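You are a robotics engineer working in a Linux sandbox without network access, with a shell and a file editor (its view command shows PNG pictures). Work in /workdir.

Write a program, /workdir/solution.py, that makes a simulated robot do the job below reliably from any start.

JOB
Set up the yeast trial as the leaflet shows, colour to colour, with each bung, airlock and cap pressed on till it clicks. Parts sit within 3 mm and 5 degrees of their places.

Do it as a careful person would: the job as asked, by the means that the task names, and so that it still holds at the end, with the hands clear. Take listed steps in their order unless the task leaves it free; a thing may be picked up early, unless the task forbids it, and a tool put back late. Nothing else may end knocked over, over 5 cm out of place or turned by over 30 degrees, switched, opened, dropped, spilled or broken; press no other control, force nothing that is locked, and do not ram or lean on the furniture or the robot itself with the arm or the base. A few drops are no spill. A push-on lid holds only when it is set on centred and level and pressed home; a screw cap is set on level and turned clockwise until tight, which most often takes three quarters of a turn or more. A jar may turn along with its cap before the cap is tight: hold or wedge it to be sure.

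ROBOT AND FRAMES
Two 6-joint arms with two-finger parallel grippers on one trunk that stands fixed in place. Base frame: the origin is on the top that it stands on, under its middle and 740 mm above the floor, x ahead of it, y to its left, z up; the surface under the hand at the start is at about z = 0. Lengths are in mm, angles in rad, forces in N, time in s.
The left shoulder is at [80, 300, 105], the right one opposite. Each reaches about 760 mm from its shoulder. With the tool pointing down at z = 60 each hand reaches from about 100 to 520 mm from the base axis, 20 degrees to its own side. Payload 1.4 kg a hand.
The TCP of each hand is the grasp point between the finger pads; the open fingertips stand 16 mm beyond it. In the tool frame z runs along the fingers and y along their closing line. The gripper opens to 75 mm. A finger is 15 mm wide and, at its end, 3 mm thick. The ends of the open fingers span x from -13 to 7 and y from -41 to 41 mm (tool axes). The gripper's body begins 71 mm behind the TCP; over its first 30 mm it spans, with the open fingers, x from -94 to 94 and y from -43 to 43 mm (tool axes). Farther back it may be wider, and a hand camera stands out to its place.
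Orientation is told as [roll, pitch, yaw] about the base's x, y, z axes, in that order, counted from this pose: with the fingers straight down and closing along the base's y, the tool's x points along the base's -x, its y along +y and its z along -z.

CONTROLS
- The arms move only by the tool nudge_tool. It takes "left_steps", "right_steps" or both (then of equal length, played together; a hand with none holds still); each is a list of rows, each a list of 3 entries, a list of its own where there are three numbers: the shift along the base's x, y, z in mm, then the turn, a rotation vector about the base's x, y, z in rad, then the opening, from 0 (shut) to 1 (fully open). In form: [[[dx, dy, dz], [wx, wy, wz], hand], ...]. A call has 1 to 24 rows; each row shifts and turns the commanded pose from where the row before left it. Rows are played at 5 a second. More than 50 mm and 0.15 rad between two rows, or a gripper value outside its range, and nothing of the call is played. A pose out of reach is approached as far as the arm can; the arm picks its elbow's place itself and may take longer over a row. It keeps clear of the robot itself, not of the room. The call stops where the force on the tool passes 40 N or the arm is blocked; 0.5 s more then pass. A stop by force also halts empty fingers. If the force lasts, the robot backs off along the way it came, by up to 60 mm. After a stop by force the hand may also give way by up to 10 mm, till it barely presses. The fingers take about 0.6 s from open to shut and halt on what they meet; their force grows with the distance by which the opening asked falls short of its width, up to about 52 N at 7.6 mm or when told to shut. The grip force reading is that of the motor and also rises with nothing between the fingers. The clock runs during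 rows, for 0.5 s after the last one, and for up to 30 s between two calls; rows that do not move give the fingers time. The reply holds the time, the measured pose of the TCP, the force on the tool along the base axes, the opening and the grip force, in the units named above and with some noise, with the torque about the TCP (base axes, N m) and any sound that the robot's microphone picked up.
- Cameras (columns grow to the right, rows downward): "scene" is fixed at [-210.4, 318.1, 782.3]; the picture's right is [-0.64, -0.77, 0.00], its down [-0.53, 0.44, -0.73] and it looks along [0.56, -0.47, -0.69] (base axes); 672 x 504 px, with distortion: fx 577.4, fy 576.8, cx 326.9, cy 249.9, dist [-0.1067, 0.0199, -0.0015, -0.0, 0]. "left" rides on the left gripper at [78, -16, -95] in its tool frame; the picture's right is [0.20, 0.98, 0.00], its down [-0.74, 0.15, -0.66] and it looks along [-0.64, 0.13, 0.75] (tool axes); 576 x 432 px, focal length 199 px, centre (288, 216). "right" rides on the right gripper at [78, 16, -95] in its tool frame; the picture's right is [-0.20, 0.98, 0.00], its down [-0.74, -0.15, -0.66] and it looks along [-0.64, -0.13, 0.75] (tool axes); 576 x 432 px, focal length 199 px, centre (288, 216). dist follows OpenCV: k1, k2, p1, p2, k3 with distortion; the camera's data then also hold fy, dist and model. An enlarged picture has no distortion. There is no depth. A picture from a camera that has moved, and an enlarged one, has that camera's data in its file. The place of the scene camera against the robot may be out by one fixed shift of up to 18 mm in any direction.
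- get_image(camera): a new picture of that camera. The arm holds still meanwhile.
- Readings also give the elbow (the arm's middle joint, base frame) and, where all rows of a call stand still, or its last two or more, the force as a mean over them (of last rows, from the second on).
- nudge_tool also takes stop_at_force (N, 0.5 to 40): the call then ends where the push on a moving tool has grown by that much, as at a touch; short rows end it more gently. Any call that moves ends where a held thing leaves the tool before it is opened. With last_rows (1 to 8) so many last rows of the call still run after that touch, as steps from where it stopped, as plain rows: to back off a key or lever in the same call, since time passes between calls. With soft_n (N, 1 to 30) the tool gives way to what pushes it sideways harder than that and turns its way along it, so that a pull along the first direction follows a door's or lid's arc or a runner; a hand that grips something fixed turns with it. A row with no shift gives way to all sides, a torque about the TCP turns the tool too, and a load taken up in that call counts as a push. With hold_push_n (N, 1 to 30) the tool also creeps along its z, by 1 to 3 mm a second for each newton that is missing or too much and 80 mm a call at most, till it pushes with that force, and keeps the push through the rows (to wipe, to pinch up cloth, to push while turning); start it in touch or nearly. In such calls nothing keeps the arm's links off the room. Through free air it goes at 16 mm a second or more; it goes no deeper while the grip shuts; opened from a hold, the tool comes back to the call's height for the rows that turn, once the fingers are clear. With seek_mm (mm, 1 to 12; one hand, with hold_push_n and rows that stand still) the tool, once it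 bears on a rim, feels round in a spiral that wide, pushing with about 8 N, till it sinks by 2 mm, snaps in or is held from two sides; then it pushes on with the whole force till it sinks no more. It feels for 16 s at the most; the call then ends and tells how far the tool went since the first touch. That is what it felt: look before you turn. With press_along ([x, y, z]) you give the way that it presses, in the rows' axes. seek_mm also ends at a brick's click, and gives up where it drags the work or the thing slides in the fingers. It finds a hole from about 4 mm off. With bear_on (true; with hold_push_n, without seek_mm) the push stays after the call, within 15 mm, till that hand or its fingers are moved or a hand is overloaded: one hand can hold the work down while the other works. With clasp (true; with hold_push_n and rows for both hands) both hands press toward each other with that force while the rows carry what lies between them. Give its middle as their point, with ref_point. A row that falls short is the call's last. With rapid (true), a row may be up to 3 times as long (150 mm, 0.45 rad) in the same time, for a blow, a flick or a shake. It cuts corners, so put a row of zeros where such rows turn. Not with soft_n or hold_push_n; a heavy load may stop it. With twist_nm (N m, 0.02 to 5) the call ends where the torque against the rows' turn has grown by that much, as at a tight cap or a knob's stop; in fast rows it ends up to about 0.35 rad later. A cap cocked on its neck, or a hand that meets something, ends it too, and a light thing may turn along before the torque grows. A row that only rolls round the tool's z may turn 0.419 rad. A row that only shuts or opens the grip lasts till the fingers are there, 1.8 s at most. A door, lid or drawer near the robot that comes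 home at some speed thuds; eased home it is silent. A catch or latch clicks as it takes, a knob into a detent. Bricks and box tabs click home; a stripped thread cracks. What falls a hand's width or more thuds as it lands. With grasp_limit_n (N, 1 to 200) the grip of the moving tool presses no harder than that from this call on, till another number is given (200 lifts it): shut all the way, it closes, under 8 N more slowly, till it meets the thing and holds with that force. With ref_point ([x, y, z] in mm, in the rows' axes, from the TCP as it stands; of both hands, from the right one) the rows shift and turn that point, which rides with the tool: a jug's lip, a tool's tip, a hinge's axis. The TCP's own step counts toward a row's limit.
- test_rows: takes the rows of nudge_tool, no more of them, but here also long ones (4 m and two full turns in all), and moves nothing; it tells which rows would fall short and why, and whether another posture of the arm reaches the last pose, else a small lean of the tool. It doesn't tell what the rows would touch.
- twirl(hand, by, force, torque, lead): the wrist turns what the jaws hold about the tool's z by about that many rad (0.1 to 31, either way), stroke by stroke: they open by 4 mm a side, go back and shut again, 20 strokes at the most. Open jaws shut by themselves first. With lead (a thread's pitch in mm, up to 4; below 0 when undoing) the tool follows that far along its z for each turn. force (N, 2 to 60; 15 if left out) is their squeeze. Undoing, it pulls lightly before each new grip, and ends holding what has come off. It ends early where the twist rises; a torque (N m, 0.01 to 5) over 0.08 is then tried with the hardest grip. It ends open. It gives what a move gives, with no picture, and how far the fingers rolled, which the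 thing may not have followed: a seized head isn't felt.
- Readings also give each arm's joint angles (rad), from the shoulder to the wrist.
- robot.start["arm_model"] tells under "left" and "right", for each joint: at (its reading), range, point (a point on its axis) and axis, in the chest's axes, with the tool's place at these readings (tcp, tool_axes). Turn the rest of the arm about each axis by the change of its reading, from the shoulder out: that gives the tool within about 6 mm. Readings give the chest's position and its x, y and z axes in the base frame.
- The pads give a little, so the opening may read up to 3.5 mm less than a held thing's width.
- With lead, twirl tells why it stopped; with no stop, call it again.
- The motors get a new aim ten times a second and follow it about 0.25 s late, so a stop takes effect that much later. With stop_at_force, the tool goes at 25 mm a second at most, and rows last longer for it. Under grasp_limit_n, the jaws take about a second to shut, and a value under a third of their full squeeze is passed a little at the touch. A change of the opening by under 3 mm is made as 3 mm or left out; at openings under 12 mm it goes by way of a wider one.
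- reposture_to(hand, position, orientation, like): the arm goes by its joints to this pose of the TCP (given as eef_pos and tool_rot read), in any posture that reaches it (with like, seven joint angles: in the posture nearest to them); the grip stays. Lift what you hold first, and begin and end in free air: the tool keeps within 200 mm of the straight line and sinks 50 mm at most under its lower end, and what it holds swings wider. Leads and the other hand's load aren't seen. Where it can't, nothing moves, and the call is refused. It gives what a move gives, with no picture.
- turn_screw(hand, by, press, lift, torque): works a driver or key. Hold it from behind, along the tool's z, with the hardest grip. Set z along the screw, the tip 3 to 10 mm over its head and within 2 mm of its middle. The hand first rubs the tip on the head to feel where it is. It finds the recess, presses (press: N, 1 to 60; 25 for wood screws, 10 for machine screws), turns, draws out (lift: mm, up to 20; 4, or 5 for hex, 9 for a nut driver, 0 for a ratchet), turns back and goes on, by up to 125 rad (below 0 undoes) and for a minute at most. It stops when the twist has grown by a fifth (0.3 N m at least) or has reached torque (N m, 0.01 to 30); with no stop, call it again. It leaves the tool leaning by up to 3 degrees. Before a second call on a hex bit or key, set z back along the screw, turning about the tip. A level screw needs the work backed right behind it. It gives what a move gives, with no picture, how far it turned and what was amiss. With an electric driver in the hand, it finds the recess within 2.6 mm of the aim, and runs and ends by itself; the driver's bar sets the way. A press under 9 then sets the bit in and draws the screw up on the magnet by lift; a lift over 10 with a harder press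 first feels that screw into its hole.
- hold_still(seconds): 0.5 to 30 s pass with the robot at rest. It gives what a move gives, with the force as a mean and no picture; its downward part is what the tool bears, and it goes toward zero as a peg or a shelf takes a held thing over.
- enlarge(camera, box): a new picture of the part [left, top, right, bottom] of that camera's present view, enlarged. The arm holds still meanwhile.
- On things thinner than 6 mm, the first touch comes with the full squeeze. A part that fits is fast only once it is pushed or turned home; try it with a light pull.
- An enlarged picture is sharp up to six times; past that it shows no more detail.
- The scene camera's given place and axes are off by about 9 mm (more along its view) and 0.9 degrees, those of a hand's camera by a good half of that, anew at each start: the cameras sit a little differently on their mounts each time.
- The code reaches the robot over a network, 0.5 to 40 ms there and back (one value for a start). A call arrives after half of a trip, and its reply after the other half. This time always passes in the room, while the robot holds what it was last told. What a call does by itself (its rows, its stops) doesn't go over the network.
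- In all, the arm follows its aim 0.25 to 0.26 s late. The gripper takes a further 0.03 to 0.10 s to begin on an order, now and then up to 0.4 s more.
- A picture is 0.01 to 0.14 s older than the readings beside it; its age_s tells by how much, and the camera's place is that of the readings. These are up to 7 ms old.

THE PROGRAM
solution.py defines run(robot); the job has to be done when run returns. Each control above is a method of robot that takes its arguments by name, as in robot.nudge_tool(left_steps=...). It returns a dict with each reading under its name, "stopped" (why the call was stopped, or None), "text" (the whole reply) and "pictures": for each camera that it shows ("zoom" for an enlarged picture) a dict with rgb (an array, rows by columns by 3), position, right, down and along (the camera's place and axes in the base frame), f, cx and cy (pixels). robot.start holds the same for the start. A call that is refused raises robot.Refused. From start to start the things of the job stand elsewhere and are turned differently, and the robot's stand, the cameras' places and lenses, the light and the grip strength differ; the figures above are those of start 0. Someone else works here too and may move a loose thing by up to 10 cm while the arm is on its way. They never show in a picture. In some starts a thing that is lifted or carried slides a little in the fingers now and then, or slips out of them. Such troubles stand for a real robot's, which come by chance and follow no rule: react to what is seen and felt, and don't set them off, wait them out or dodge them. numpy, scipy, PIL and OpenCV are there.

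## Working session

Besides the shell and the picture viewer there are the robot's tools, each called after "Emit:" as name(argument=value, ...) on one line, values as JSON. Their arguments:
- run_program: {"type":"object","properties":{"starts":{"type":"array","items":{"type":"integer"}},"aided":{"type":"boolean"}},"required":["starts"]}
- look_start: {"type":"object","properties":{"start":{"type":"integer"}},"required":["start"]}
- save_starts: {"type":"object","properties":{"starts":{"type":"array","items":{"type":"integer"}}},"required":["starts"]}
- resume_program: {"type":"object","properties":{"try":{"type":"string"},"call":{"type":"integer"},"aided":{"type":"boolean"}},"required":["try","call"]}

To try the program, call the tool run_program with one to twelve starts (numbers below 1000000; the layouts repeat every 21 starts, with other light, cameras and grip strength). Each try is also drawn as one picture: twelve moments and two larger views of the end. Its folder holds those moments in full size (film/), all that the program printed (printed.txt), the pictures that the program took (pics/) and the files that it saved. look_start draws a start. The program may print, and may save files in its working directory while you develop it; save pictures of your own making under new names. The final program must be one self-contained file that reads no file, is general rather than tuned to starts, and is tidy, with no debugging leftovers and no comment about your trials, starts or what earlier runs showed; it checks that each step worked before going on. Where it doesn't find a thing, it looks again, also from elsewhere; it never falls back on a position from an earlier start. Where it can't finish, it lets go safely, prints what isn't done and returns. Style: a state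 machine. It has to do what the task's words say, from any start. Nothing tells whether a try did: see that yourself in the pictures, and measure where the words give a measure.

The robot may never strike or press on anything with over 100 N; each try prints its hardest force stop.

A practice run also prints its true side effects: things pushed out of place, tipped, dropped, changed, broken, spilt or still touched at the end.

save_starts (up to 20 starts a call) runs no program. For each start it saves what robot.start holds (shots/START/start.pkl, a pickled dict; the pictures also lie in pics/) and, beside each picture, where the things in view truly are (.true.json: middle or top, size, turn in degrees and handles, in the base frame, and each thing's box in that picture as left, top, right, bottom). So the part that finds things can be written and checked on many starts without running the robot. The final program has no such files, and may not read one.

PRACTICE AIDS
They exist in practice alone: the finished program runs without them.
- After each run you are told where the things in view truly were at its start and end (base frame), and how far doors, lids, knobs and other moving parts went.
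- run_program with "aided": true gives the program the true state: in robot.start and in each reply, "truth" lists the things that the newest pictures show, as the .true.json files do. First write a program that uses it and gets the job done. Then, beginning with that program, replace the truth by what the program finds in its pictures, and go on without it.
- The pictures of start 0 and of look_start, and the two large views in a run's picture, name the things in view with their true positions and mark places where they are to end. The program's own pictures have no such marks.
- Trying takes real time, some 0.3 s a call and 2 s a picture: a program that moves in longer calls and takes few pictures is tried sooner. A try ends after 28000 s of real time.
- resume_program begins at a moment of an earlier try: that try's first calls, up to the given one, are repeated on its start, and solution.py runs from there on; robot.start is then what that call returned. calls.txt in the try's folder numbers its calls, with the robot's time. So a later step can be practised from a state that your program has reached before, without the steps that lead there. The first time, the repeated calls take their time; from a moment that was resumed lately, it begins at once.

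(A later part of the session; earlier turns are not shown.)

```bash
cd /workdir && cat m/h_robot.py m/j_grasp.py
```

```text
# ---------------------------------------------------------------- moving and looking

STROKE, STROKE_PACE = 16.0, 2.0  # the length of a fine move, and of each of its rows


class Rig:
    """The robot's controls in terms of the calibrated arms."""

    def __init__(self, robot):
        self.robot = robot
        self.arms = [Arm(name, robot.start) for name in ('left', 'right')]
        self.world = World(self.arms)
        self.snaps = 0

    def call(self, control, **arguments):
        """Uses one of the robot's controls, and listens for parts that snap home."""
        try:
            reply = getattr(self.robot, control)(**arguments)
        except self.robot.Refused as refusal:
            raise Trouble(f'a call was refused: {refusal}') from refusal
        self.snaps += any('snap' in line or 'click' in line
                          for line in reply['text'].splitlines() if line.startswith('heard'))
        return reply

    def play(self, arm, readings, **options):
        """Commands these poses, one to a row. Tells whether every row was played."""
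        rows = []
        for reading in readings:
            step = difference(arm.aim, reading)
            parts = int(max(length(step[:3]) / 49, length(step[3:]) / 0.148)) + 1
            rows += [[(step[:3] / parts).tolist(), (step[3:] / parts).tolist(),
                      arm.opening / OPEN]] * parts
            arm.command(reading)
        for first in range(0, len(rows), 24):
            reply = self.call('nudge_tool', **{arm.name + '_steps': rows[first:first + 24]}, **options)
            for each in self.arms:
                each.update(reply)
            self.reply = reply  # DEV
            trace(self, arm, reply)  # DEV
            if reply['stopped'] or 'measured one' in reply['text']:
                log('STOP', reply['stopped'], [k for k in reply if k not in self.robot.start and 'mean' not in k and 'allow' not in k])  # DEV
                arm.aim, arm.heading = arm.reading, np.zeros(6)
                return False
        return True

    def sweep(self, arm, postures, pace=1.0):
        """Goes through the postures, easing into and out of each."""
        path = [arm.angles]
        for goal in postures:
            start = path[-1]
            trail = arm.motor_pose(np.linspace(start, goal, 9))
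            steps = difference(trail[:-1], trail[1:])
            size = 8 * max(length(steps[:, :3]).max() / 48, length(steps[:, 3:]).max() / 0.145)
            share = np.linspace(0, 1, int(1.3 * size / pace) + 3)[1:, None]
            share -= 0.3 * np.sin(2 * np.pi * share) / (2 * np.pi)
            path += [*(start + (goal - start) * share), goal]
        if not self.play(arm, arm.motor_pose(np.array(path[1:]))):
            raise Trouble(f'the {arm.name} arm was stopped on its way')

    def travel(self, arm, goal):
        postures = self.world.route(arm, goal, max(arm.opening, arm.width))
        if postures is None:
            raise Trouble(f'the {arm.name} arm finds no free way')
        self.sweep(arm, postures, 0.7 if arm.held else 1.0)

    def follow(self, arm, postures, lag=None, **options):
        """Goes through nearby postures. Tells whether nothing stopped the arm.

        The commands run ahead by lag, or else by as much as the joints are likely to trail.
        """
        if not leeway(postures).min() > -3 * DEG:
            raise Trouble(f'the {arm.name} arm cannot reach there')
        if lag is None:
            turning = np.abs(postures[-1] - arm.angles) > DRAG / 2
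            heading = np.sign(np.diff([arm.angles, *postures], axis=0))
            lag = arm.lag() + turning * DRAG * (heading - arm.heading)
        aims = postures + lag - yielding(postures, arm.push)
        return self.play(arm, arm.motor_pose(np.clip(aims, LOWER, UPPER)), **options)

    def glide(self, arm, tool, step=10.0, **options):
        """Moves the tool straight to a true pose, by this many millimetres a row."""
        start = arm.tool()
        change = difference(start, tool)
        count = int(max(length(change[:3]) / step, length(change[3:]) / (0.008 * step))) + 1
        poses = np.array([moved(start, change * (k + 1) / count) for k in range(count)])
        return self.follow(arm, arm.solve(poses), **options)

    def creep(self, arm, step):
        """Goes on from the end of a stroke, at its pace."""
        return self.glide(arm, shift(step) @ arm.tool(), STROKE_PACE, lag=arm.lag())

    def stroke(self, arm, goal, way=UP, gain=1.0):
        """Backs off along a way, and brings the tool or its load to a true pose at a steady pace.

        Friction ends all such strokes alike, so each makes good what the one before it missed.
        """
        grasp = arm.grasp if arm.held else np.eye(4)
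        start = arm.tool() @ inverse(grasp)
        step = difference(start, goal)
        step[3:] *= length(step[3:]) > 1.2 * DEG
        back = np.r_[STROKE / 2, STROKE:-1:-STROKE_PACE]
        postures = arm.solve(np.array([shift(each * way) for each in back])
                             @ moved(start, gain * step) @ grasp)
        postures[:, 0] -= 4 * BACKLASH[0] * back / STROKE
        if not self.follow(arm, postures, arm.lag()):
            raise Trouble(f'the {arm.name} hand met something')

    def bear(self, arm, tool, push, lag):
        """Pushes down with this force from a true pose, or from where the tool is if that is lower."""
        arm.push = push
        tool = shift(min(0, arm.tool()[2, 3] - tool[2, 3]) * UP) @ tool
        return self.follow(arm, arm.solve(tool[None]), lag)

    def settle(self, arm, tool, way=UP, within=1.5):
        """Brings the empty hand to a true pose."""
        if not self.glide(arm, tool, 5):
            raise Trouble(f'the {arm.name} hand met something')
        first = difference(arm.tool(), tool); tries = 0  # DEV
        for gain in (1, 1, 0.5):
            if length(difference(arm.tool(), tool)[:3]) > within:
                self.stroke(arm, tool, way, gain)
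                tries += 1  # DEV
        log('   settle', first[:3], first[3:] / DEG, tries, difference(arm.tool(), tool) / [1, 1, 1, DEG, DEG, DEG])  # DEV

    def set_fingers(self, arm, opening, **options):
        arm.opening = min(opening, OPEN)
        self.play(arm, [arm.aim], **options)

    def parked(self, arm):
        return np.abs(arm.angles - arm.rest).max() < 0.1

    def park(self, arm):
        if not self.parked(arm):
            self.travel(arm, arm.rest)

    def look(self, arm):
        picture = self.call('get_image', camera=arm.name)['pictures'][arm.name]
        return View(arm, picture, self.world.other(arm))

    def tour(self, arm, targets, count, distance, facing=UP):
        """Views of the targets from as many of this number of postures as the arm gets to."""
        views = []
        self.park(self.world.other(arm))
        for posture in self.world.viewpoints(arm, targets, count, distance, facing):
            with suppress(Trouble):
                self.travel(arm, posture)
                views.append(self.look(arm))
        return views

    def zoom(self, arm, points):
        """An enlarged view of the points, or None where they lie outside the picture."""
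        lens = View(arm, WIDE)
        pixels = lens.project(points[lens.shows(points, past_hand=False)])[0]
        if len(pixels) < len(points) / 2:
            return None
        low, high = pixels.min(0), pixels.max(0)
        half = lens.size / 2 * np.clip(((high - low + 24) / lens.size).max() * 1.1, 1 / 6, 0.9)
        middle = np.clip((low + high) / 2, half, lens.size - half)
        box = np.r_[middle - half, middle + half].round().astype(int).tolist()
        picture = self.call('enlarge', camera=arm.name, box=box)['pictures']['zoom']
        return View(arm, picture, self.world.other(arm))


# ---------------------------------------------------------------- choosing grasps

SPIN = 6 * DEG
SPINS = turn(2, np.arange(60) * SPIN)
HOVER = 8.0                        # how far over its seat a part is first lined up
WIDE_GAP, NARROW_GAP = 22.0, 14.0  # how much wider than a part the fingers take and leave it
DETOUR_COST = 6.0                  # of putting a part down on the way, to take it anew


@dataclass
class Grasps:
    """Poses of the tool in a part's frame: before the fingers shut, and once they have turned it."""
    before: np.ndarray
    after: np.ndarray
    costs: np.ndarray
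    width: float
    gap: float = WIDE_GAP

    def shut(self, costs):
        return replace(self, before=self.after, costs=costs)


def grasps(arm, part, grips, width, gap=WIDE_GAP, tilt_step=10, skews=(0,), cost=0.0):
    """The ways in which the hand fits round a part at these grips; the first grips cost least."""
    choices = list(itertools.product(enumerate(grips), range(-180, 180, tilt_step), skews))
    before, after = (np.array([shift(0, 0, height) @ turn(0, share * skew * DEG)
                               @ turn(1, np.pi - tilt * DEG) @ shift(-x, 0, -z)
                               for (_, (height, x, z)), tilt, skew in choices]) for share in (1, 0))
    costs = np.array([cost + 0.6 * rank + abs(skew) / 12 for (rank, _), _, skew in choices])
    fits = np.ones(len(choices), bool)
    for poses, wider, least in ((before, gap, 2), (after, 2, 0)):
        hand = arm.hand_balls(width + wider)
        fits &= gaps(apply(poses, hand[:, :3]), hand[:, 3], part.at(np.eye(4)).solids()) > least
    return Grasps(before[fits], after[fits], costs[fits], width, gap)


def firm_grasps(arm, part):
    return grasps(arm, part, part.shape.grips, part.shape.width)


def stretched_grasps(arm, part):
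    """Sets of grasps that reach farther, and are only good for bringing a part nearer."""
    skews = (0, -12, 12, -24, 24) if part.kind == 'airlock' else (0,)
    return [grasps(arm, part, grips, width, NARROW_GAP + 2, 2, skews, 3 + 2 * rank)
            for rank, (width, *grips) in enumerate(part.shape.far_grips)]


@dataclass
class Stance:
    """A pose of the tool at a part, and the direction in which the open hand leaves it."""
    cost: float
    arm: Arm
    tool: np.ndarray
    way: np.ndarray
    grasp: np.ndarray
    width: float
    opening: float


class Stances:
    """The ways in which an arm can 'take', 'leave' or 'seat' a part in one pose."""

    def __init__(self, world, arm, part, pose, role, choices):
        self.world, self.arm, self.role = world, arm, role
        self.part, self.pose, self.grasps = part, pose, choices
        self.opening = choices.width + (choices.gap if role == 'take' else NARROW_GAP)
        self.solids = world.obstacles(arm, [part], parked=True)
        useful = np.isfinite(choices.costs)
        self.tools = pose @ SPINS @ choices.before[:, None]
        angles, slant = np.full(self.tools.shape[:2] + (6,), np.nan), np.abs(self.tools[..., 2, 1])
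        angles[useful] = arm.solve(self.tools[useful])
        valid = (leeway(angles) > 0.04) & (slant < 0.6)
        angles = angles[valid]
        room = world.clearance(arm, angles, self.opening, self.solids)
        push = max(3, part.shape.force * (role == 'seat'))
        self.costs, self.ways = np.full(valid.shape, np.inf), {}
        self.costs[valid] = (np.interp(room, (-1, 3, 6, 12, 25), (12, 3.3, 1.7, 0.8, 0.4), left=np.inf)
                             + 0.2 / leeway(angles) + 10 * slant[valid]
                             + length(yielding(angles, push) * (6, 6, 6, 6, 12, 12)))
        whims = world.random.uniform(0, min(world.setbacks[str(part)], 3), len(choices.costs))
        self.costs += (choices.costs + whims)[:, None]  # after a setback, other grasps get a turn
        if role == 'seat':
            ahead = [np.roll(np.isfinite(self.costs), k, 1)
                     for k in range(int(part.shape.twist / SPIN) + 1)]
            self.costs += 1.7 * SPIN * (~np.logical_and.accumulate(ahead)).sum(0)

    def elsewhere(self, pose, role):
        """The stances in another pose of the part, with those grasps that are of use in this one."""
        choices = self.grasps.shut(np.where(np.isfinite(self.costs.min(1)), 0, np.inf))
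        return Stances(self.world, self.arm, self.part, pose, role, choices)

    def best(self, index):
        """The cheapest stance with one grasp that can also be reached and left, or None."""
        grasp = self.grasps.after[index]
        while np.isfinite(self.costs[index].min()):
            key = (index, self.costs[index].argmin())
            if key not in self.ways:
                self.ways[key] = self.way(self.tools[key], grasp)
            if self.ways[key] is not None:
                return Stance(self.costs[key], self.arm, self.tools[key], self.ways[key], grasp,
                              self.grasps.width, self.opening)
            self.costs[key] = np.inf
        return None

    def cheapest(self):
        """The cheapest stance with any of the grasps, or None."""
        while np.isfinite(least := self.costs.min(initial=np.inf)):
            stance = self.best(self.costs.min(1).argmin())
            if stance and stance.cost <= least:
                return stance
        return None

    def way(self, tool, grasp):
        """The direction in which the hand comes and goes, or None where it has no room."""
        world, arm, part = self.world, self.arm, self.part
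        if self.role == 'seat':
            rise = np.linspace(0, part.shape.sinks + HOVER + STROKE, 5)
            postures = arm.solve(np.array([shift(each * UP) @ tool for each in rise]))
            if (leeway(postures).min() < 0.03
                    or world.clearance(arm, postures, self.opening, self.solids).min() < 3):
                return None
        elif world.way_out(arm, tool, self.grasps.width, self.solids, (part, grasp))[1].min() < 1:
            return None
        way, room = world.way_out(arm, tool, self.opening, self.solids + part.at(self.pose).solids())
        return way if room.min() > 1 else None


# ---------------------------------------------------------------- planning moves

@dataclass
class Move:
    """A plan to take a part with one arm and to 'seat', 'refit' or 'leave' it at a goal."""
    cost: float
    part: Thing
    take: Stance
    goal: np.ndarray
    role: str


def cheapest(choices):
    return min(filter(None, choices), key=lambda choice: choice.cost, default=None)


def pair_up(take, leave):
    """The cheapest move that has the same grasp in both poses, or None."""
    while True:
        totals = take.costs.min(1) + leave.costs.min(1)
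        index = totals.argmin()
        if np.isinf(totals[index]):
            return None
        start, end = take.best(index), leave.best(index)
        if start and end and start.cost + end.cost <= totals[index]:
            return Move(totals[index], take.part, start, leave.pose, leave.role)


def resting_places(world, part):
    """Poses on roomy spots between the arms; lying for an airlock or a part that is upside down."""
    lying = part.kind == 'airlock' or (part.kind != 'bottle' and lean(part.pose) > 135 * DEG)
    solids = TRUNK + [each for thing in world.things.values() for each in thing.solids()
                      if all(thing is not arm.held for arm in world.arms)]
    spots = np.array(list(itertools.product(range(160, 461, 30), range(-360, 361, 30), [0.0])))
    room = gaps(spots[:, None] + 15 * UP, 0, solids)
    worth = np.minimum(room, 100) - 0.15 * length(spots - (300, 0, 0)) - 999 * (room < 58)
    for _ in range(8):
        spot = spots[worth.argmax()]
        if worth.max() < -500:
            return
        worth[length(spots - spot) < 110] = -999
        for yaw in range(0, 360, 30) if lying else (0,):
            pose = (shift(spot) @ turn(2, yaw * DEG) @ turn(1, lying * np.pi / 2)
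                    @ shift(0, 0, -part.shape.height / 2))
            yield shift(0, 0, -resting_height(part.shape, pose)) @ pose


def plan_seating(world, part):
    """The move that brings a part to its seat, or takes hold of it there if it is not yet home."""
    seat, balls = world.seat(part), part.balls()
    loose = [each for other in world.parts() if not other.home and other is not part
             for each in other.solids()]
    if gaps(apply(seat, balls[:, :3])[None], balls[:, 3], TRUNK + loose)[0] < 0:
        return None
    role = 'take' if np.isinf(world.gap(part)) else 'seat'
    takes = [Stances(world, arm, part, part.pose, role, firm_grasps(arm, part)) for arm in world.arms]
    if role == 'take':
        return cheapest(pair_up(take, take.elsewhere(seat, 'seat')) for take in takes)
    stance = cheapest(take.cheapest() for take in takes)
    return stance and Move(0.0, part, stance, seat, 'refit')


def ways_to_take(world, part):
    """Sets of stances at a part; with stretched grasps where the firm ones are poor."""
    takes = [Stances(world, arm, part, part.pose, 'take', firm_grasps(arm, part)) for arm in world.arms]
    firm = cheapest(take.cheapest() for take in takes)
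    if not firm or firm.cost > DETOUR_COST:
        takes += [Stances(world, arm, part, part.pose, 'take', choices)
                  for arm in world.arms for choices in stretched_grasps(arm, part)]
    return [take for take in takes if take.cheapest()]


def plan_detour(world, part):
    """A move to a resting place; if it can be, to one from which the part can later be seated."""
    takes, later, moves = ways_to_take(world, part), world.foreseen(part), []
    seats = [Stances(later, arm, part, later.seat(part), 'seat', firm_grasps(arm, part))
             for arm in world.arms]
    for pose in resting_places(world, part):
        first = cheapest(pair_up(take, take.elsewhere(pose, 'leave')) for take in takes)
        if first:
            second = cheapest(pair_up(seat.elsewhere(pose, 'take'), seat) for seat in seats)
            moves.append(replace(first, cost=DETOUR_COST + first.cost / 2 + (second.cost if second else 99)))
        if sum(move.cost < 99 for move in moves) == (8 if lean(pose) > DEG else 2):
            break
    return cheapest(moves)


def plan_clearing(world, part):
    """A detour for a neighbour that keeps the hand from a part."""
    others = [other for other in world.parts() if other is not part and not other.home]
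    for other in sorted(others, key=lambda other: length(other.middle - part.middle))[:4]:
        cleared = copy(world)
        cleared.things = {name: thing for name, thing in world.things.items() if thing is not other}
        if ways_to_take(cleared, part) and (move := plan_detour(world, other)):
            return move
    return None


def plan_ahead(world, part):
    """A move that helps a part which would be hard to seat from where it is when its turn comes."""
    direct = plan_seating(world.foreseen(part), part)
    if direct and direct.cost < 2 * DETOUR_COST:
        return None
    move = cheapest([direct, plan_detour(world, part)]) or plan_clearing(world, part)
    return None if move is direct else move
```

```bash
cd /workdir && cat m/a_head.py m/c_things.py m/i_survey.py
```

```text
"""Set up the yeast trial: bottles into the rack, then bungs, airlocks and dust caps.

The hand cameras survey the table and calibrate both arms. A state machine then takes the
parts one at a time: it plans a grasp, looks, grips, looks again, sets the part on its seat,
presses it home and checks the result.
"""
import itertools
from collections import Counter
from contextlib import suppress
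from copy import copy
from dataclasses import dataclass, replace
from enum import Enum, auto

import cv2
import numpy as np
from scipy import sparse
from scipy.ndimage import gaussian_filter1d, grey_opening, maximum_filter1d
from scipy.sparse.csgraph import connected_components
from scipy.spatial.distance import cdist
from scipy.spatial.transform import Rotation

DEG = np.pi / 180
UP = np.array([0.0, 0.0, 1.0])


class Trouble(Exception):
    """A step did not go as it should."""


# ---------------------------------------------------------------- rigid motions

def shift(*xyz):
    pose = np.eye(4)
    pose[:3, 3] = np.ravel(xyz)
    return pose


def turn(axis, angle):
    """Turns about axis 0, 1 or 2, for one angle or an array of them."""
    angle = np.asarray(angle, float)
    pose = np.tile(np.eye(4), angle.shape + (1, 1))
    i, j = (axis + 1) % 3, (axis + 2) % 3
    pose[..., i, i] = pose[..., j, j] = np.cos(angle)
    pose[..., j, i], pose[..., i, j] = np.sin(angle), -np.sin(angle)
    return pose


def motion(step):
    """The pose of a shift step[:3] and a rotation vector step[3:]."""
    pose = shift(step[:3])
    pose[:3, :3] = Rotation.from_rotvec(step[3:]).as_matrix()
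    return pose


def moved(pose, step):
    """The pose shifted, and turned about its own origin, along the base's axes."""
    result = motion(step)
    result[:3, :3] = result[:3, :3] @ pose[:3, :3]
    result[:3, 3] += pose[:3, 3]
    return result


def difference(start, end):
    """The step that moved() needs to get from start to end."""
    rotation = end[..., :3, :3] @ np.swapaxes(start[..., :3, :3], -1, -2)
    return np.concatenate([end[..., :3, 3] - start[..., :3, 3],
                           Rotation.from_matrix(rotation).as_rotvec()], -1)


def apply(pose, points):
    return points @ np.swapaxes(pose[..., :3, :3], -1, -2) + pose[..., None, :3, 3]


def inverse(pose):
    return np.linalg.inv(pose)


def length(vectors):
    return np.linalg.norm(vectors, axis=-1)


def unit(vectors):
    return vectors / np.maximum(length(vectors), 1e-9)[..., None]


def upended(axis):
    """A rotation that takes z to the given direction."""
    return turn(2, np.arctan2(axis[1], axis[0])) @ turn(1, np.arccos(np.clip(axis[2], -1, 1)))


def lean(pose):
    """The angle between a pose's z and the vertical."""
    return np.arccos(np.clip(pose[..., 2, 2], -1, 1))



def respun(pose, like):
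    """The pose turned about its own z, till it is as near as it can be to another."""
    m = pose[:3, :3].T @ like[:3, :3]
    return pose @ turn(2, np.arctan2(m[1, 0] - m[0, 1], m[0, 0] + m[1, 1]))

# ---------------------------------------------------------------- the things

COLOURS = ('red', 'yellow', 'blue')
KINDS = ('bottle', 'bung', 'airlock', 'cap')


def rings(*profile):
    """Points on circles (radius, height) about z."""
    around = np.linspace(0, 2 * np.pi, 48, endpoint=False)
    return np.vstack([np.c_[r * np.cos(around), r * np.sin(around), np.full(48, z)]
                      for r, z in profile])


def block(long, wide, high):
    return np.array(list(itertools.product((-long / 2, long / 2), (-wide / 2, wide / 2), (0, high))))


@dataclass
class Shape:
    """A kind of thing, in its own frame: z is up when it is in its place, from its lowest point."""
    solids: list            # (bottom, top, half length, half width, radius)
    coloured: list          # convex pieces that show its colour
    middle: float           # the height of the middle of these
    profile: tuple = ()     # lines of (radius, height) along which a round part shows edges
    within: tuple = ()      # more such lines, which show through its clear wall
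    shown: tuple = ()       # the least shares of these edges, and of its colour, that show it
    width: float = 0.0      # between the pads
    grips: tuple = ()       # (height on the axis, x and z of that point in the tool's frame)
    far_grips: tuple = ()   # (a width, and grips of that width) for a part that is hard to reach
    squeeze: float = 0.0    # the force to hold it with
    soft: bool = False      # whether it gives between the fingers
    sinks: float = 0.0      # how far it goes into or over its seat
    catch: float = 0.0      # how far short of that it may rest before it is pressed
    force: float = 0.0      # the hardest push with which it is pressed
    clench: float = 0.0     # the force to hold it with meanwhile
    twist: float = 0.0      # how far it is twisted in its seat if it does not snap

    @property
    def height(self):
        return max(solid[1] for solid in self.solids)


def drums(*stack):
    return [(bottom, top, 0, 0, radius) for bottom, top, radius in stack]


SHAPES = {
    'bottle': Shape(
        drums((0, 96, 28), (96, 102, 25.5), (102, 107, 21), (107, 128, 17.4)),
        [rings((28.2, 42), (28.2, 78.4))], 60,
        ([(28.2, 42), (28.2, 78.2)], [(17.4, 107), (17.4, 128), (14, 128)]),
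        ([(27.9, 82.1)], [(13.3, 107)], [(13.3, 127.1)]),
        shown=(0.4, 0), width=35, grips=((119, -1, 7),), far_grips=[(35, (119, -1, 11))],
        squeeze=50, sinks=32),
    'bung': Shape(
        drums((0, 14, 13), (14, 28, 19)),
        [rings((19, 14), (19, 28)), rings((11.5, 0), (13, 14))], 21,
        ([(11.2, 0)], [(19, 14), (19, 28), (6.7, 28), (4.8, 26.4)]),
        shown=(0.48, 0.6), width=38, grips=((22, 0, 10), (19, 0, 12)),
        far_grips=[(38, (21, 0, 12), (21, -3, 17))],
        squeeze=9, soft=True, sinks=14, catch=6, force=30, clench=45, twist=70 * DEG),
    'airlock': Shape(
        drums((0, 23, 4.6), (23, 29, 12.5), (29, 88, 17)),
        [rings((10, 23), (17, 29), (17, 88))], 56,
        ([(3.4, 0), (4.6, 2.7), (4.6, 23), (12, 23), (17, 29), (17, 88), (15.4, 88)],),
        ([(10.5, 35), (10.4, 71.6)],),
        shown=(0.3, 0.22), width=34, grips=((58, -1, 6), (76, -1, 8), (38, -1, 8)),
        far_grips=[(34, (52, -1, 12), (36, -1, 13), (82, -1, 13)), (9, (13, -1, 13), (7, -1, 13))],
        squeeze=40, sinks=24, catch=3, force=28, clench=45),
    'cap': Shape(
        drums((0, 16, 20.4)),
        [rings((20.4, 0), (20.4, 14.8), (19.2, 16))], 8,
        ([(17.35, 1.25)], [(18.6, 0)], [(20.4, 0), (20.4, 14.8), (19.2, 16)]),
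        shown=(0.56, 0.7), width=41, grips=((10, 1, 12), (6, 1, 12)),
        far_grips=[(41, (11, 1, 12), (11, -3, 16.5), (12, -7, 20))],
        squeeze=8, soft=True, sinks=11, catch=3, force=20, clench=17),
    'rack': Shape([(0, 40, 145, 45, 0), (0, 6, 170, 14, 0)], [block(290, 90, 40)], 20),
    'stand': Shape([(0, 28, 85, 25, 0)], [block(170, 50, 28)], 14),
    'leaflet': Shape([(-170, 0, 153, 225, 0)], [], 0),
}
LEAFLET_LEAN = 30 * DEG
WELLS, WELL_FLOOR = (-95.0, 0.0, 95.0), 8.0


@dataclass(eq=False)
class Thing:
    kind: str
    colour: str
    pose: np.ndarray
    home: bool = False

    def __str__(self):
        return f'{self.colour} {self.kind}'

    @property
    def shape(self):
        return SHAPES[self.kind]

    @property
    def middle(self):
        return self.pose[:3, 3] + self.shape.middle * self.pose[:3, 2]

    def at(self, pose):
        return Thing(self.kind, self.colour, pose)

    def flipped(self):
        """The thing turned end for end, which leaves the outline of its colour much the same."""
        return self.at(self.pose @ shift(0, 0, 2 * self.shape.middle) @ turn(1, np.pi))

    def solids(self, padding=0.0):
        return [solid(self.pose @ shift(0, 0, (bottom + top) / 2),
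                      (x, y, (top - bottom) / 2), radius, padding)
                for bottom, top, x, y, radius in self.shape.solids]

    def balls(self):
        """Balls (x, y, z, r) along the skin of a round part, in its own frame."""
        return np.vstack([np.c_[rings((radius - 3, z))[::4], np.full(12, 3.0)]
                          for bottom, top, _, _, radius in self.shape.solids
                          for z in np.linspace(bottom + 3, top - 3, int(top - bottom + 22) // 16)])


def solid(pose, half, radius=0.0, padding=0.0):
    """A box with rounded upright edges, as one row of numbers; a drum is such a box too."""
    return np.r_[pose[:3, 3], pose[:3, :3].ravel(), half, radius, padding]


def gaps(centres, radii, solids):
    """For each set of balls, the narrowest gap to the solids; wide gaps are only bounded."""
    solids = np.array(solids)
    points, radii = centres.reshape(-1, 3), np.broadcast_to(radii, centres.shape[:-1]).ravel()
    sizes = length(solids[:, 12:15] + solids[:, 15:16] * (0.71, 0.71, 0)) + solids[:, 16]
    table = cdist(points, solids[:, :3]) - sizes - radii[:, None]
    i, k = np.nonzero(table < 30)
    near = solids[k]
    local = np.einsum('ni,nij->nj', points[i] - near[:, :3], near[:, 3:12].reshape(-1, 3, 3))
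    x, y, z = (np.abs(local) - near[:, 12:15]).T
    across = (np.hypot(np.maximum(x, 0), np.maximum(y, 0)) + np.minimum(np.maximum(x, y), 0)
              - near[:, 15])
    table[i, k] = (np.hypot(np.maximum(across, 0), np.maximum(z, 0))
                   + np.minimum(np.maximum(across, z), 0) - near[:, 16] - radii[i])
    return table.reshape(len(centres), -1).min(1)


def rod(start, end, radius, padding):
    start, end = np.array(start, float), np.array(end, float)
    return solid(shift((start + end) / 2) @ upended(unit(end - start)),
                 (0, 0, length(end - start) / 2), radius, padding)


TRUNK = [rod((-5, 0, 0), (-5, 0, 110), 55, 8), rod((-10, 0, 90), (-170, 0, 550), 30, 15),
         rod((-125, 0, 560), (-125, 0, 800), 110, 15),
         *(rod((60, y, 0), (60, y, 130), 48, 4) for y in (300, -300)),
         *(solid(shift(60, y, 0), (38, 100, 5), 0, 3) for y in (300, -300))]


# ---------------------------------------------------------------- the survey

class Survey:
    """Calibrates the arms and fills the world with what stands on the table."""

    def __init__(self, rig):
        self.rig, self.arms, self.world = rig, rig.arms, rig.world
        self.views = []

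    def run(self):
        """Looks from above the tallest thing till all is found, then closer."""
        world = self.world
        for arm in self.arms:
            self.rig.sweep(arm, [np.r_[arm.angles[0], arm.rest[1:]]])
        table = table_grid(50).reshape(-1, 3)
        for count in (12, 7, 7):
            self.tour(table[table[:, 1] < 500], count, 300)
            if len(world.things) == 3 + len(KINDS) * len(COLOURS):
                break
        if not {'cork rack', 'white leaflet'} <= set(world.things):
            raise Trouble('the rack or the leaflet is not to be seen')
        world.doubt = world.missing_height()
        self.tour(np.array([thing.middle for thing in world.things.values()
                            if thing.kind != 'leaflet']), 10, 200)
        world.wells = self.read_labels()

    def read_labels(self):
        """Reads the rack's labels; where they are not clear, it looks at its sides from nearer."""
        rack, things = self.world.things['cork rack'], self.world.things.values()
        front = np.sign(-rack.middle @ rack.pose[:3, 1])
        for side in (front, -front) * 3:
            if wells := find_wells(rack, self.views, things):
                return wells
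            labels = label_points(rack, side)[:, 2]
            for arm in self.arms:
                self.views += self.rig.tour(arm, labels, 3, 200, side * rack.pose[:3, 1])
        raise Trouble("the rack's labels cannot be read")

    def tour(self, targets, count, distance):
        """Each arm looks at the targets on its side from several postures."""
        for arm in sorted(self.arms, key=lambda arm: self.rig.parked(arm)):
            own = targets[(length(targets - arm.foot[:3, 3]) < REACH)
                          & (targets[:, 1] * arm.side > -260)]
            self.views += self.rig.tour(arm, own, count, distance)
        self.find(self.calibrate())

    def calibrate(self):
        for arm in self.arms:
            own = [view for view in self.views if view.arm is arm]
            arm.white = table_white(own)
            arm.mount = moved(arm.mount, np.median(
                [difference(arm.mount, inverse(view.reading) @ view.reported) for view in own], 0))
        for view in self.views:
            view.place()
        return calibrate(self.arms, self.views)

    def find(self, points):
        """Finds the things anew, after a calibration."""
        leaflet, rack = find_leaflet(points), find_block('rack', 'cork', self.views)
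        stand = rack and find_block('stand', 'wood', self.views, [rack])
        found = [thing for thing in (leaflet, rack, stand) if thing]
        for usual, colour in itertools.product((True, False), COLOURS):
            have = [thing.kind for thing in found if thing.colour == colour]
            if kinds := [kind for kind in KINDS if kind not in have]:
                found += [part for _, part in find_parts(self.views, colour, kinds, found, usual)]
        self.world.things = {str(thing): thing for thing in found}
        self.level(found)

    def level(self, things):
        """Makes the plane that the things stand on z = 0."""
        standing = [thing for thing in things if thing.kind not in ('leaflet', 'airlock')
                    and lean(thing.pose) < 2 * DEG]
        feet = np.array([fit(thing, best_views(thing, self.views, 8), ON_TABLE * (1, 1, 5, 1, 1, 1))
                         [0][:3, 3] for thing in standing]).reshape(-1, 3)
        terms, weights = np.c_[feet[:, 1], -feet[:, 0], np.ones(len(feet))], np.ones(len(feet))
        for _ in range(10):
            plane = np.linalg.solve(terms.T * weights @ terms + np.diag([1e4, 1e4, 0.01]),
                                    terms.T * weights @ -feet[:, 2])
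            weights = 1 / (1 + (terms @ plane + feet[:, 2]) ** 2)
        log('level', plane * [57, 57, 1], (terms @ plane + feet[:, 2]).round(1))  # DEV
        correction = motion([0, 0, plane[2], plane[0], plane[1], 0])
        for arm in self.arms:
            arm.level = correction @ arm.level
        for view in self.views:
            view.place()
        for thing in things:
            thing.pose = shift(apply(correction, thing.pose[:3, 3])[0] - thing.pose[:3, 3]) @ thing.pose
```

```bash
cd /workdir && ./lz 032_start155 0 9999 | grep -n -i "cap" | head -120; cat runs/032_start155/printed.txt | tail -20
```

```text
6:59 red True [('bottle', 174, 25, 55, 0.74), ('bung', 91, -76, 16, 0.93), ('airlock', 519, 192, 9, 0.81), ('cap', 769, 245, -0, 0.84)]
7:59 yellow True [('bottle', 7, 165, 54, 0.75), ('bung', 261, -141, 16, 0.88), ('airlock', 737, -68, 11, 0.83), ('cap', 485, -41, 2, 0.88)]
8:59 blue True [('bottle', 369, -39, 54, 0.66), ('bung', 343, 226, 15, 0.91), ('airlock', 416, -127, 11, 0.76), ('airlock', 416, -127, 11, 0.85), ('cap', 585, -34, 2, 0.91)]
14:107 red True [('bottle', 173, 25, 62, 0.85), ('bottle', 173, 25, 62, 0.85), ('bung', 765, 243, 12, 0.58), ('bung', 90, -76, 23, 1.0), ('airlock', 518, 192, 18, 0.73), ('cap'
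15:107 yellow True [('bottle', 7, 163, 62, 0.85), ('bung', 483, -42, 11, 0.49), ('bung', 260, -141, 23, 0.93), ('airlock', 736, -68, 18, 0.87), ('cap', 484, -41, 10, 0.93)]
26:107 red cap [766.5 243.8 8.1] lean 0 [755, 243, 8] tilt 0 yaw -24.0
30:107 yellow cap [483.5 -41.5 7.6] lean 0 [473, -41, 8] tilt 0 yaw -65.0
34:107 blue cap [583.3 -34.7 8. ] lean 0 [572, -34, 8] tilt 0 yaw -148.0
35:107 move red cap left leave 15.66 w 41 h 19.49 tilt 50 [-4.9 71.7 -62.5 29.9 -0.1 3.6] [340. -240.]
36:110 m red cap 0.72 1.0 1 [765.6 241.1 6.8] lean 0.2 d [-0.8 -2.7 -1.2] [755, 243, 8] tilt 0 yaw -24.0
37:112 m red cap 0.76 1.0 1 [766.9 244.3 8.5] lean 0.3 d [1.3 3.2 1.7] [755, 243, 8] tilt 0 yaw -24.0
39:117 LIFT red cap
40:119 m red cap 0.79 1.0 0.78 [727. 246.1 48.2] lean 1.9 d [-9.9 -1.5 6.4] [728, 246, 46] tilt 0 yaw -21.0
41:119 CARRY red cap
42:121 SET_DOWN red cap
43:122 m red cap 0.77 0.98 0.76 [340.5 -238. 33.6] lean 0.0 d [-1.2 0.1 -0.1] [337, -247, 34] tilt 1 yaw -86.0
44:124 RELEASE red cap
45:126 CHECK red cap
46:127 m red cap 0.72 1.0 1 [346.5 -252.6 8.4] lean 0.2 d [6.5 -12.6 0.4] [336, -252, 8] tilt 0 yaw -87.0
314:444 move yellow cap left seat 3.67 w 41 h 20.89 tilt 30 [-40.5 43.3 -19.5 35.2 2.4 -1.2] [408.8 71.3]
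315:448 m yellow cap 0.73 1.0 1 [484.2 -40.9 7.4] lean 0.3 d [0.8 0.5 -0.2] [473, -41, 8] tilt 0 yaw -65.0
316:450 m yellow cap 0.71 1.0 1 [484.3 -41.2 7.3] lean 0.2 d [0. -0.3 -0.1] [473, -41, 8] tilt 0 yaw -65.0
318:452 LIFT yellow cap
319:454 m yellow cap 0.76 1.0 0.8 [473.8 -33.1 59. ] lean 0.4 d [-1.2 -0.1 0.8] [463, -33, 58] tilt 0 yaw -65.0
320:454 CARRY yellow cap
321:456 LINE_UP yellow cap
322:457 m yellow cap 0.77 1.0 0.79 [406.8 65. 248.6] lean 2.5 d [0. -0.3 0.3] [397, 66, 248] tilt 2 yaw -70.0
329:465 m yellow cap 0.76 1.0 0.8 [409.5 69.8 229.5] lean 1.9 d [-0.2 0.3 -0.3] [399, 71, 229] tilt 2 yaw -71.0
330:465 INSERT yellow cap
333:468 PRESS yellow cap
338:471 RELEASE yellow cap
339:474 CHECK yellow cap
340:475 m yellow cap 0.73 1.0 1 [410.4 70.2 210.8] lean 1.0 d [0.6 1.1 -2.1] [400, 71, 211] tilt 1 yaw -71.0
342:475 move red cap right seat 3.78 w 41 h 19.84 tilt 40 [24.2 -0. 42.9 36.2 -37.4 69.5] [315.4 67.9]
343:479 m red cap 0.68 1.0 1 [347.4 -253.7 8.1] lean 0.3 d [0.9 -1.1 -0.3] [336, -252, 8] tilt 0 yaw -87.0
344:481 m red cap 0.68 1.0 1 [347.3 -253.4 8.6] lean 0.3 d [-0.1 0.4 0.4] [336, -252, 8] tilt 0 yaw -87.0
346:484 LIFT red cap
347:486 m red cap 0.73 1.0 0.75 [337.1 -242. 57.9] lean 0.7 d [-1.5 0.1 0.5] [326, -240, 57] tilt 0 yaw -87.0
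348:486 CARRY red cap
349:488 LINE_UP red cap
350:489 m red cap 0.74 1.0 0.74 [312.8 61.5 250.5] lean 1.1 d [-1. -0.2 -0.1] [302, 62, 251] tilt 1 yaw 8.0
365:505 m red cap 0.72 1.0 0.74 [312.8 68.7 226.3] lean 0.9 d [0.1 0.2 0.1] [302, 70, 226] tilt 1 yaw 9.0
366:505 INSERT red cap
369:508 PRESS red cap
374:511 RELEASE red cap
375:514 CHECK red cap
376:515 m red cap 0.68 1.0 1 [314.5 67.8 210.4] lean 0.8 d [1. -0.5 -2.3] [304, 69, 211] tilt 0 yaw 8.0
378:515 move blue cap left seat 6.05 w 41 h 19.84 tilt 40 [-35.9 55.7 -37.8 32.5 11.7 -11.3] [503.8 69.1]
379:521 m blue cap 0.7 1.0 1 [583.8 -34.3 9.1] lean 0.2 d [0.5 0.4 1.1] [572, -34, 8] tilt 0 yaw -148.0
380:523 m blue cap 0.77 1.0 1 [582.9 -34.3 7. ] lean 0.1 d [-0.9 -0.1 -2.1] [572, -34, 8] tilt 0 yaw -148.0
383:527 RECOVER blue cap
384:527 LET_GO blue cap
385:530 move blue cap left seat 7.43 w 41 h 19.84 tilt 40 [-35.9 55.5 -37.4 32.2 11.6 -11.3] [503.8 69.1]
386:533 m blue cap 0.69 1.0 1 [584. -34.2 7.6] lean 0.1 d [1.2 0.1 0.5] [572, -34, 8] tilt 0 yaw -148.0
387:535 m blue cap 0.77 1.0 1 [583.5 -34.3 7.6] lean 0.1 d [-0.6 -0. -0. ] [572, -34, 8] tilt 0 yaw -148.0
390:540 TROUBLE the fingers missed the blue cap
391:540 RECOVER blue cap
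392:540 LET_GO blue cap
393:544 SEARCH blue cap
394:553 blue True [('cap', 581, -37, 10, 0.95)]
395:553 blue False [('cap', 581, -37, 10, 0.97)]
396:553 found blue cap [581.4 -36.7 9.9] lean 0 [572, -34, 8] tilt 0 yaw -148.0
397:553 move blue cap left seat 7.65 w 41 h 19.84 tilt 40 [-36.2 55.5 -38. 32.8 11.9 -11.5] [503.8 69.1]
398:560 m blue cap 0.7 1.0 1 [583.6 -34.1 7.2] lean 0.1 d [2.2 2.6 -2.7] [572, -34, 8] tilt 0 yaw -148.0
399:562 m blue cap 0.76 1.0 1 [583.4 -34.3 7.7] lean 0.1 d [-0.2 -0.3 0.5] [572, -34, 8] tilt 0 yaw -148.0
401:567 TROUBLE the fingers missed the blue cap
402:567 RECOVER blue cap
403:567 LET_GO blue cap
404:571 SEARCH blue cap
405:579 blue True [('cap', 586, -33, 7, 0.93)]
406:579 blue False [('cap', 586, -33, 7, 0.94)]
407:579 found blue cap [585.7 -33.3 6.6] lean 0 [572, -34, 8] tilt 0 yaw -148.0
408:579 move blue cap left seat 10.86 w 41 h 19.84 tilt 40 [-35.6 56.1 -38.3 32.5 11.5 -11.1] [503.8 69.1]
409:585 m blue cap 0.7 1.0 1 [583.6 -34.4 7.7] lean 0.2 d [-2. -1.1 1.2] [572, -34, 8] tilt 0 yaw -148.0
410:587 m blue cap 0.77 1.0 1 [583.7 -33.7 7.7] lean 0.1 d [0.1 0.7 -0.1] [572, -34, 8] tilt 0 yaw -148.0
413:592 LIFT blue cap
414:593 TROUBLE the blue cap is not between the fingers
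415:593 RECOVER blue cap
416:593 LET_GO blue cap
417:596 SEARCH blue cap
418:604 blue True [('cap', 583, -36, 9, 0.89)]
419:604 blue False [('cap', 582, -36, 10, 0.89), ('cap', 490, 54, 158, 0.57)]
420:629 blue True [('cap', 583, -35, 9, 0.67)]
421:629 blue False [('cap', 582, -35, 10, 0.72)]
422:629 found blue cap [582.8 -34.6 8.8] lean 0 [572, -34, 8] tilt 0 yaw -148.0
423:629 move blue cap left seat 9.14 w 41 h 19.84 tilt 40 [-35.9 55.5 -37.7 32.5 11.7 -11.3] [503.8 69.1]
424:635 m blue cap 0.7 1.0 1 [584.1 -33.7 7.7] lean 0.2 d [1.3 0.9 -1.1] [572, -34, 8] tilt 0 yaw -148.0
425:637 m blue cap 0.76 1.0 1 [583.8 -34.1 7.9] lean 0.1 d [-0.3 -0.4 0.2] [572, -34, 8] tilt 0 yaw -148.0
428:642 TROUBLE the fingers missed the blue cap
429:642 RECOVER blue cap
430:642 LET_GO blue cap
431:646 SEARCH blue cap
432:657 blue True [('cap', 582, -37, 10, 0.85)]
433:657 blue False [('cap', 582, -37, 10, 0.9), ('cap', 499, 18, 24, 0.73)]
434:684 blue True [('cap', 584, -36, 8, 0.87)]
435:684 blue False [('cap', 583, -36, 9, 0.86)]
436:737 blue True [('cap', 583, -36, 8, 0.71)]
437:737 blue False [('cap', 583, -36, 8, 0.7)]
438:737 found blue cap [583.5 -35.8 7.9] lean 0 [572, -34, 8] tilt 0 yaw -148.0
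439:737 move blue cap left seat 8.8 w 41 h 19.84 tilt 40 [-36. 55.9 -38.4 32.7 11.7 -11.4] [503.8 69.1]
440:742 m blue cap 0.69 1.0 1 [583.9 -34.4 7.9] lean 0.1 d [0.5 1.4 0. ] [572, -34, 8] tilt 0 yaw -148.0
441:744 m blue cap 0.76 1.0 1 [582.4 -35.8 7.5] lean 0.1 d [-1.5 -1.4 -0.5] [572, -34, 8] tilt 0 yaw -148.0
444:748 RECOVER blue cap
445:748 LET_GO blue cap
446:751 move blue cap left seat 10.8 w 41 h 19.84 tilt 40 [-36.1 55.6 -37.5 32.1 11.9 -11.4] [503.8 69.1]
447:754 m blue cap 0.7 1.0 1 [583.9 -34.5 7.1] lean 0.2 d [1.5 1.3 -0.3] [572, -34, 8] tilt 0 yaw -148.0
448:756 m blue cap 0.76 1.0 1 [583.4 -34.4 7.5] lean 0.1 d [-0.5 0.1 0.3] [572, -34, 8] tilt 0 yaw -148.0
451:760 RECOVER blue cap
452:760 LET_GO blue cap
453:763 move blue cap left seat 8.57 w 41 h 19.84 tilt 40 [-35.9 55.6 -37.5 32.2 11.6 -11.3] [503.8 69.1]
454:766 m blue cap 0.69 1.0 1 [584. -33.6 7.7] lean 0.2 d [0.6 0.8 0.2] [572, -34, 8] tilt 0 yaw -148.0
455:768 m blue cap 0.76 1.0 1 [583.7 -34.1 8.2] lean 0.2 d [-0.3 -0.5 0.5] [572, -34, 8] tilt 0 yaw -148.0
457:773 TROUBLE the fingers missed the blue cap
458:773 RECOVER blue cap
459:773 LET_GO blue cap
460:777 SEARCH blue cap
461:787 blue True [('cap', 582, -36, 9, 0.95)]
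462:787 blue False [('cap', 581, -37, 10, 1.0), ('cap', 500, 17, 28, 0.78)]
463:813 blue True [('cap', 583, -35, 8, 0.82)]
464:813 blue False [('cap', 583, -36, 8, 0.86)]
GRIP: the left hand met something
GRIP: the fingers missed the blue cap
GRIP: the fingers missed the blue cap
LIFT: the blue cap is not between the fingers
GRIP: the fingers missed the blue cap
GRIP: the left hand met something
GRIP: the left hand met something
GRIP: the fingers missed the blue cap
GRIP: the left hand met something
Not in place: blue cap
home 11 snaps 8 troubles 9 calls 879 t 1870.3
```

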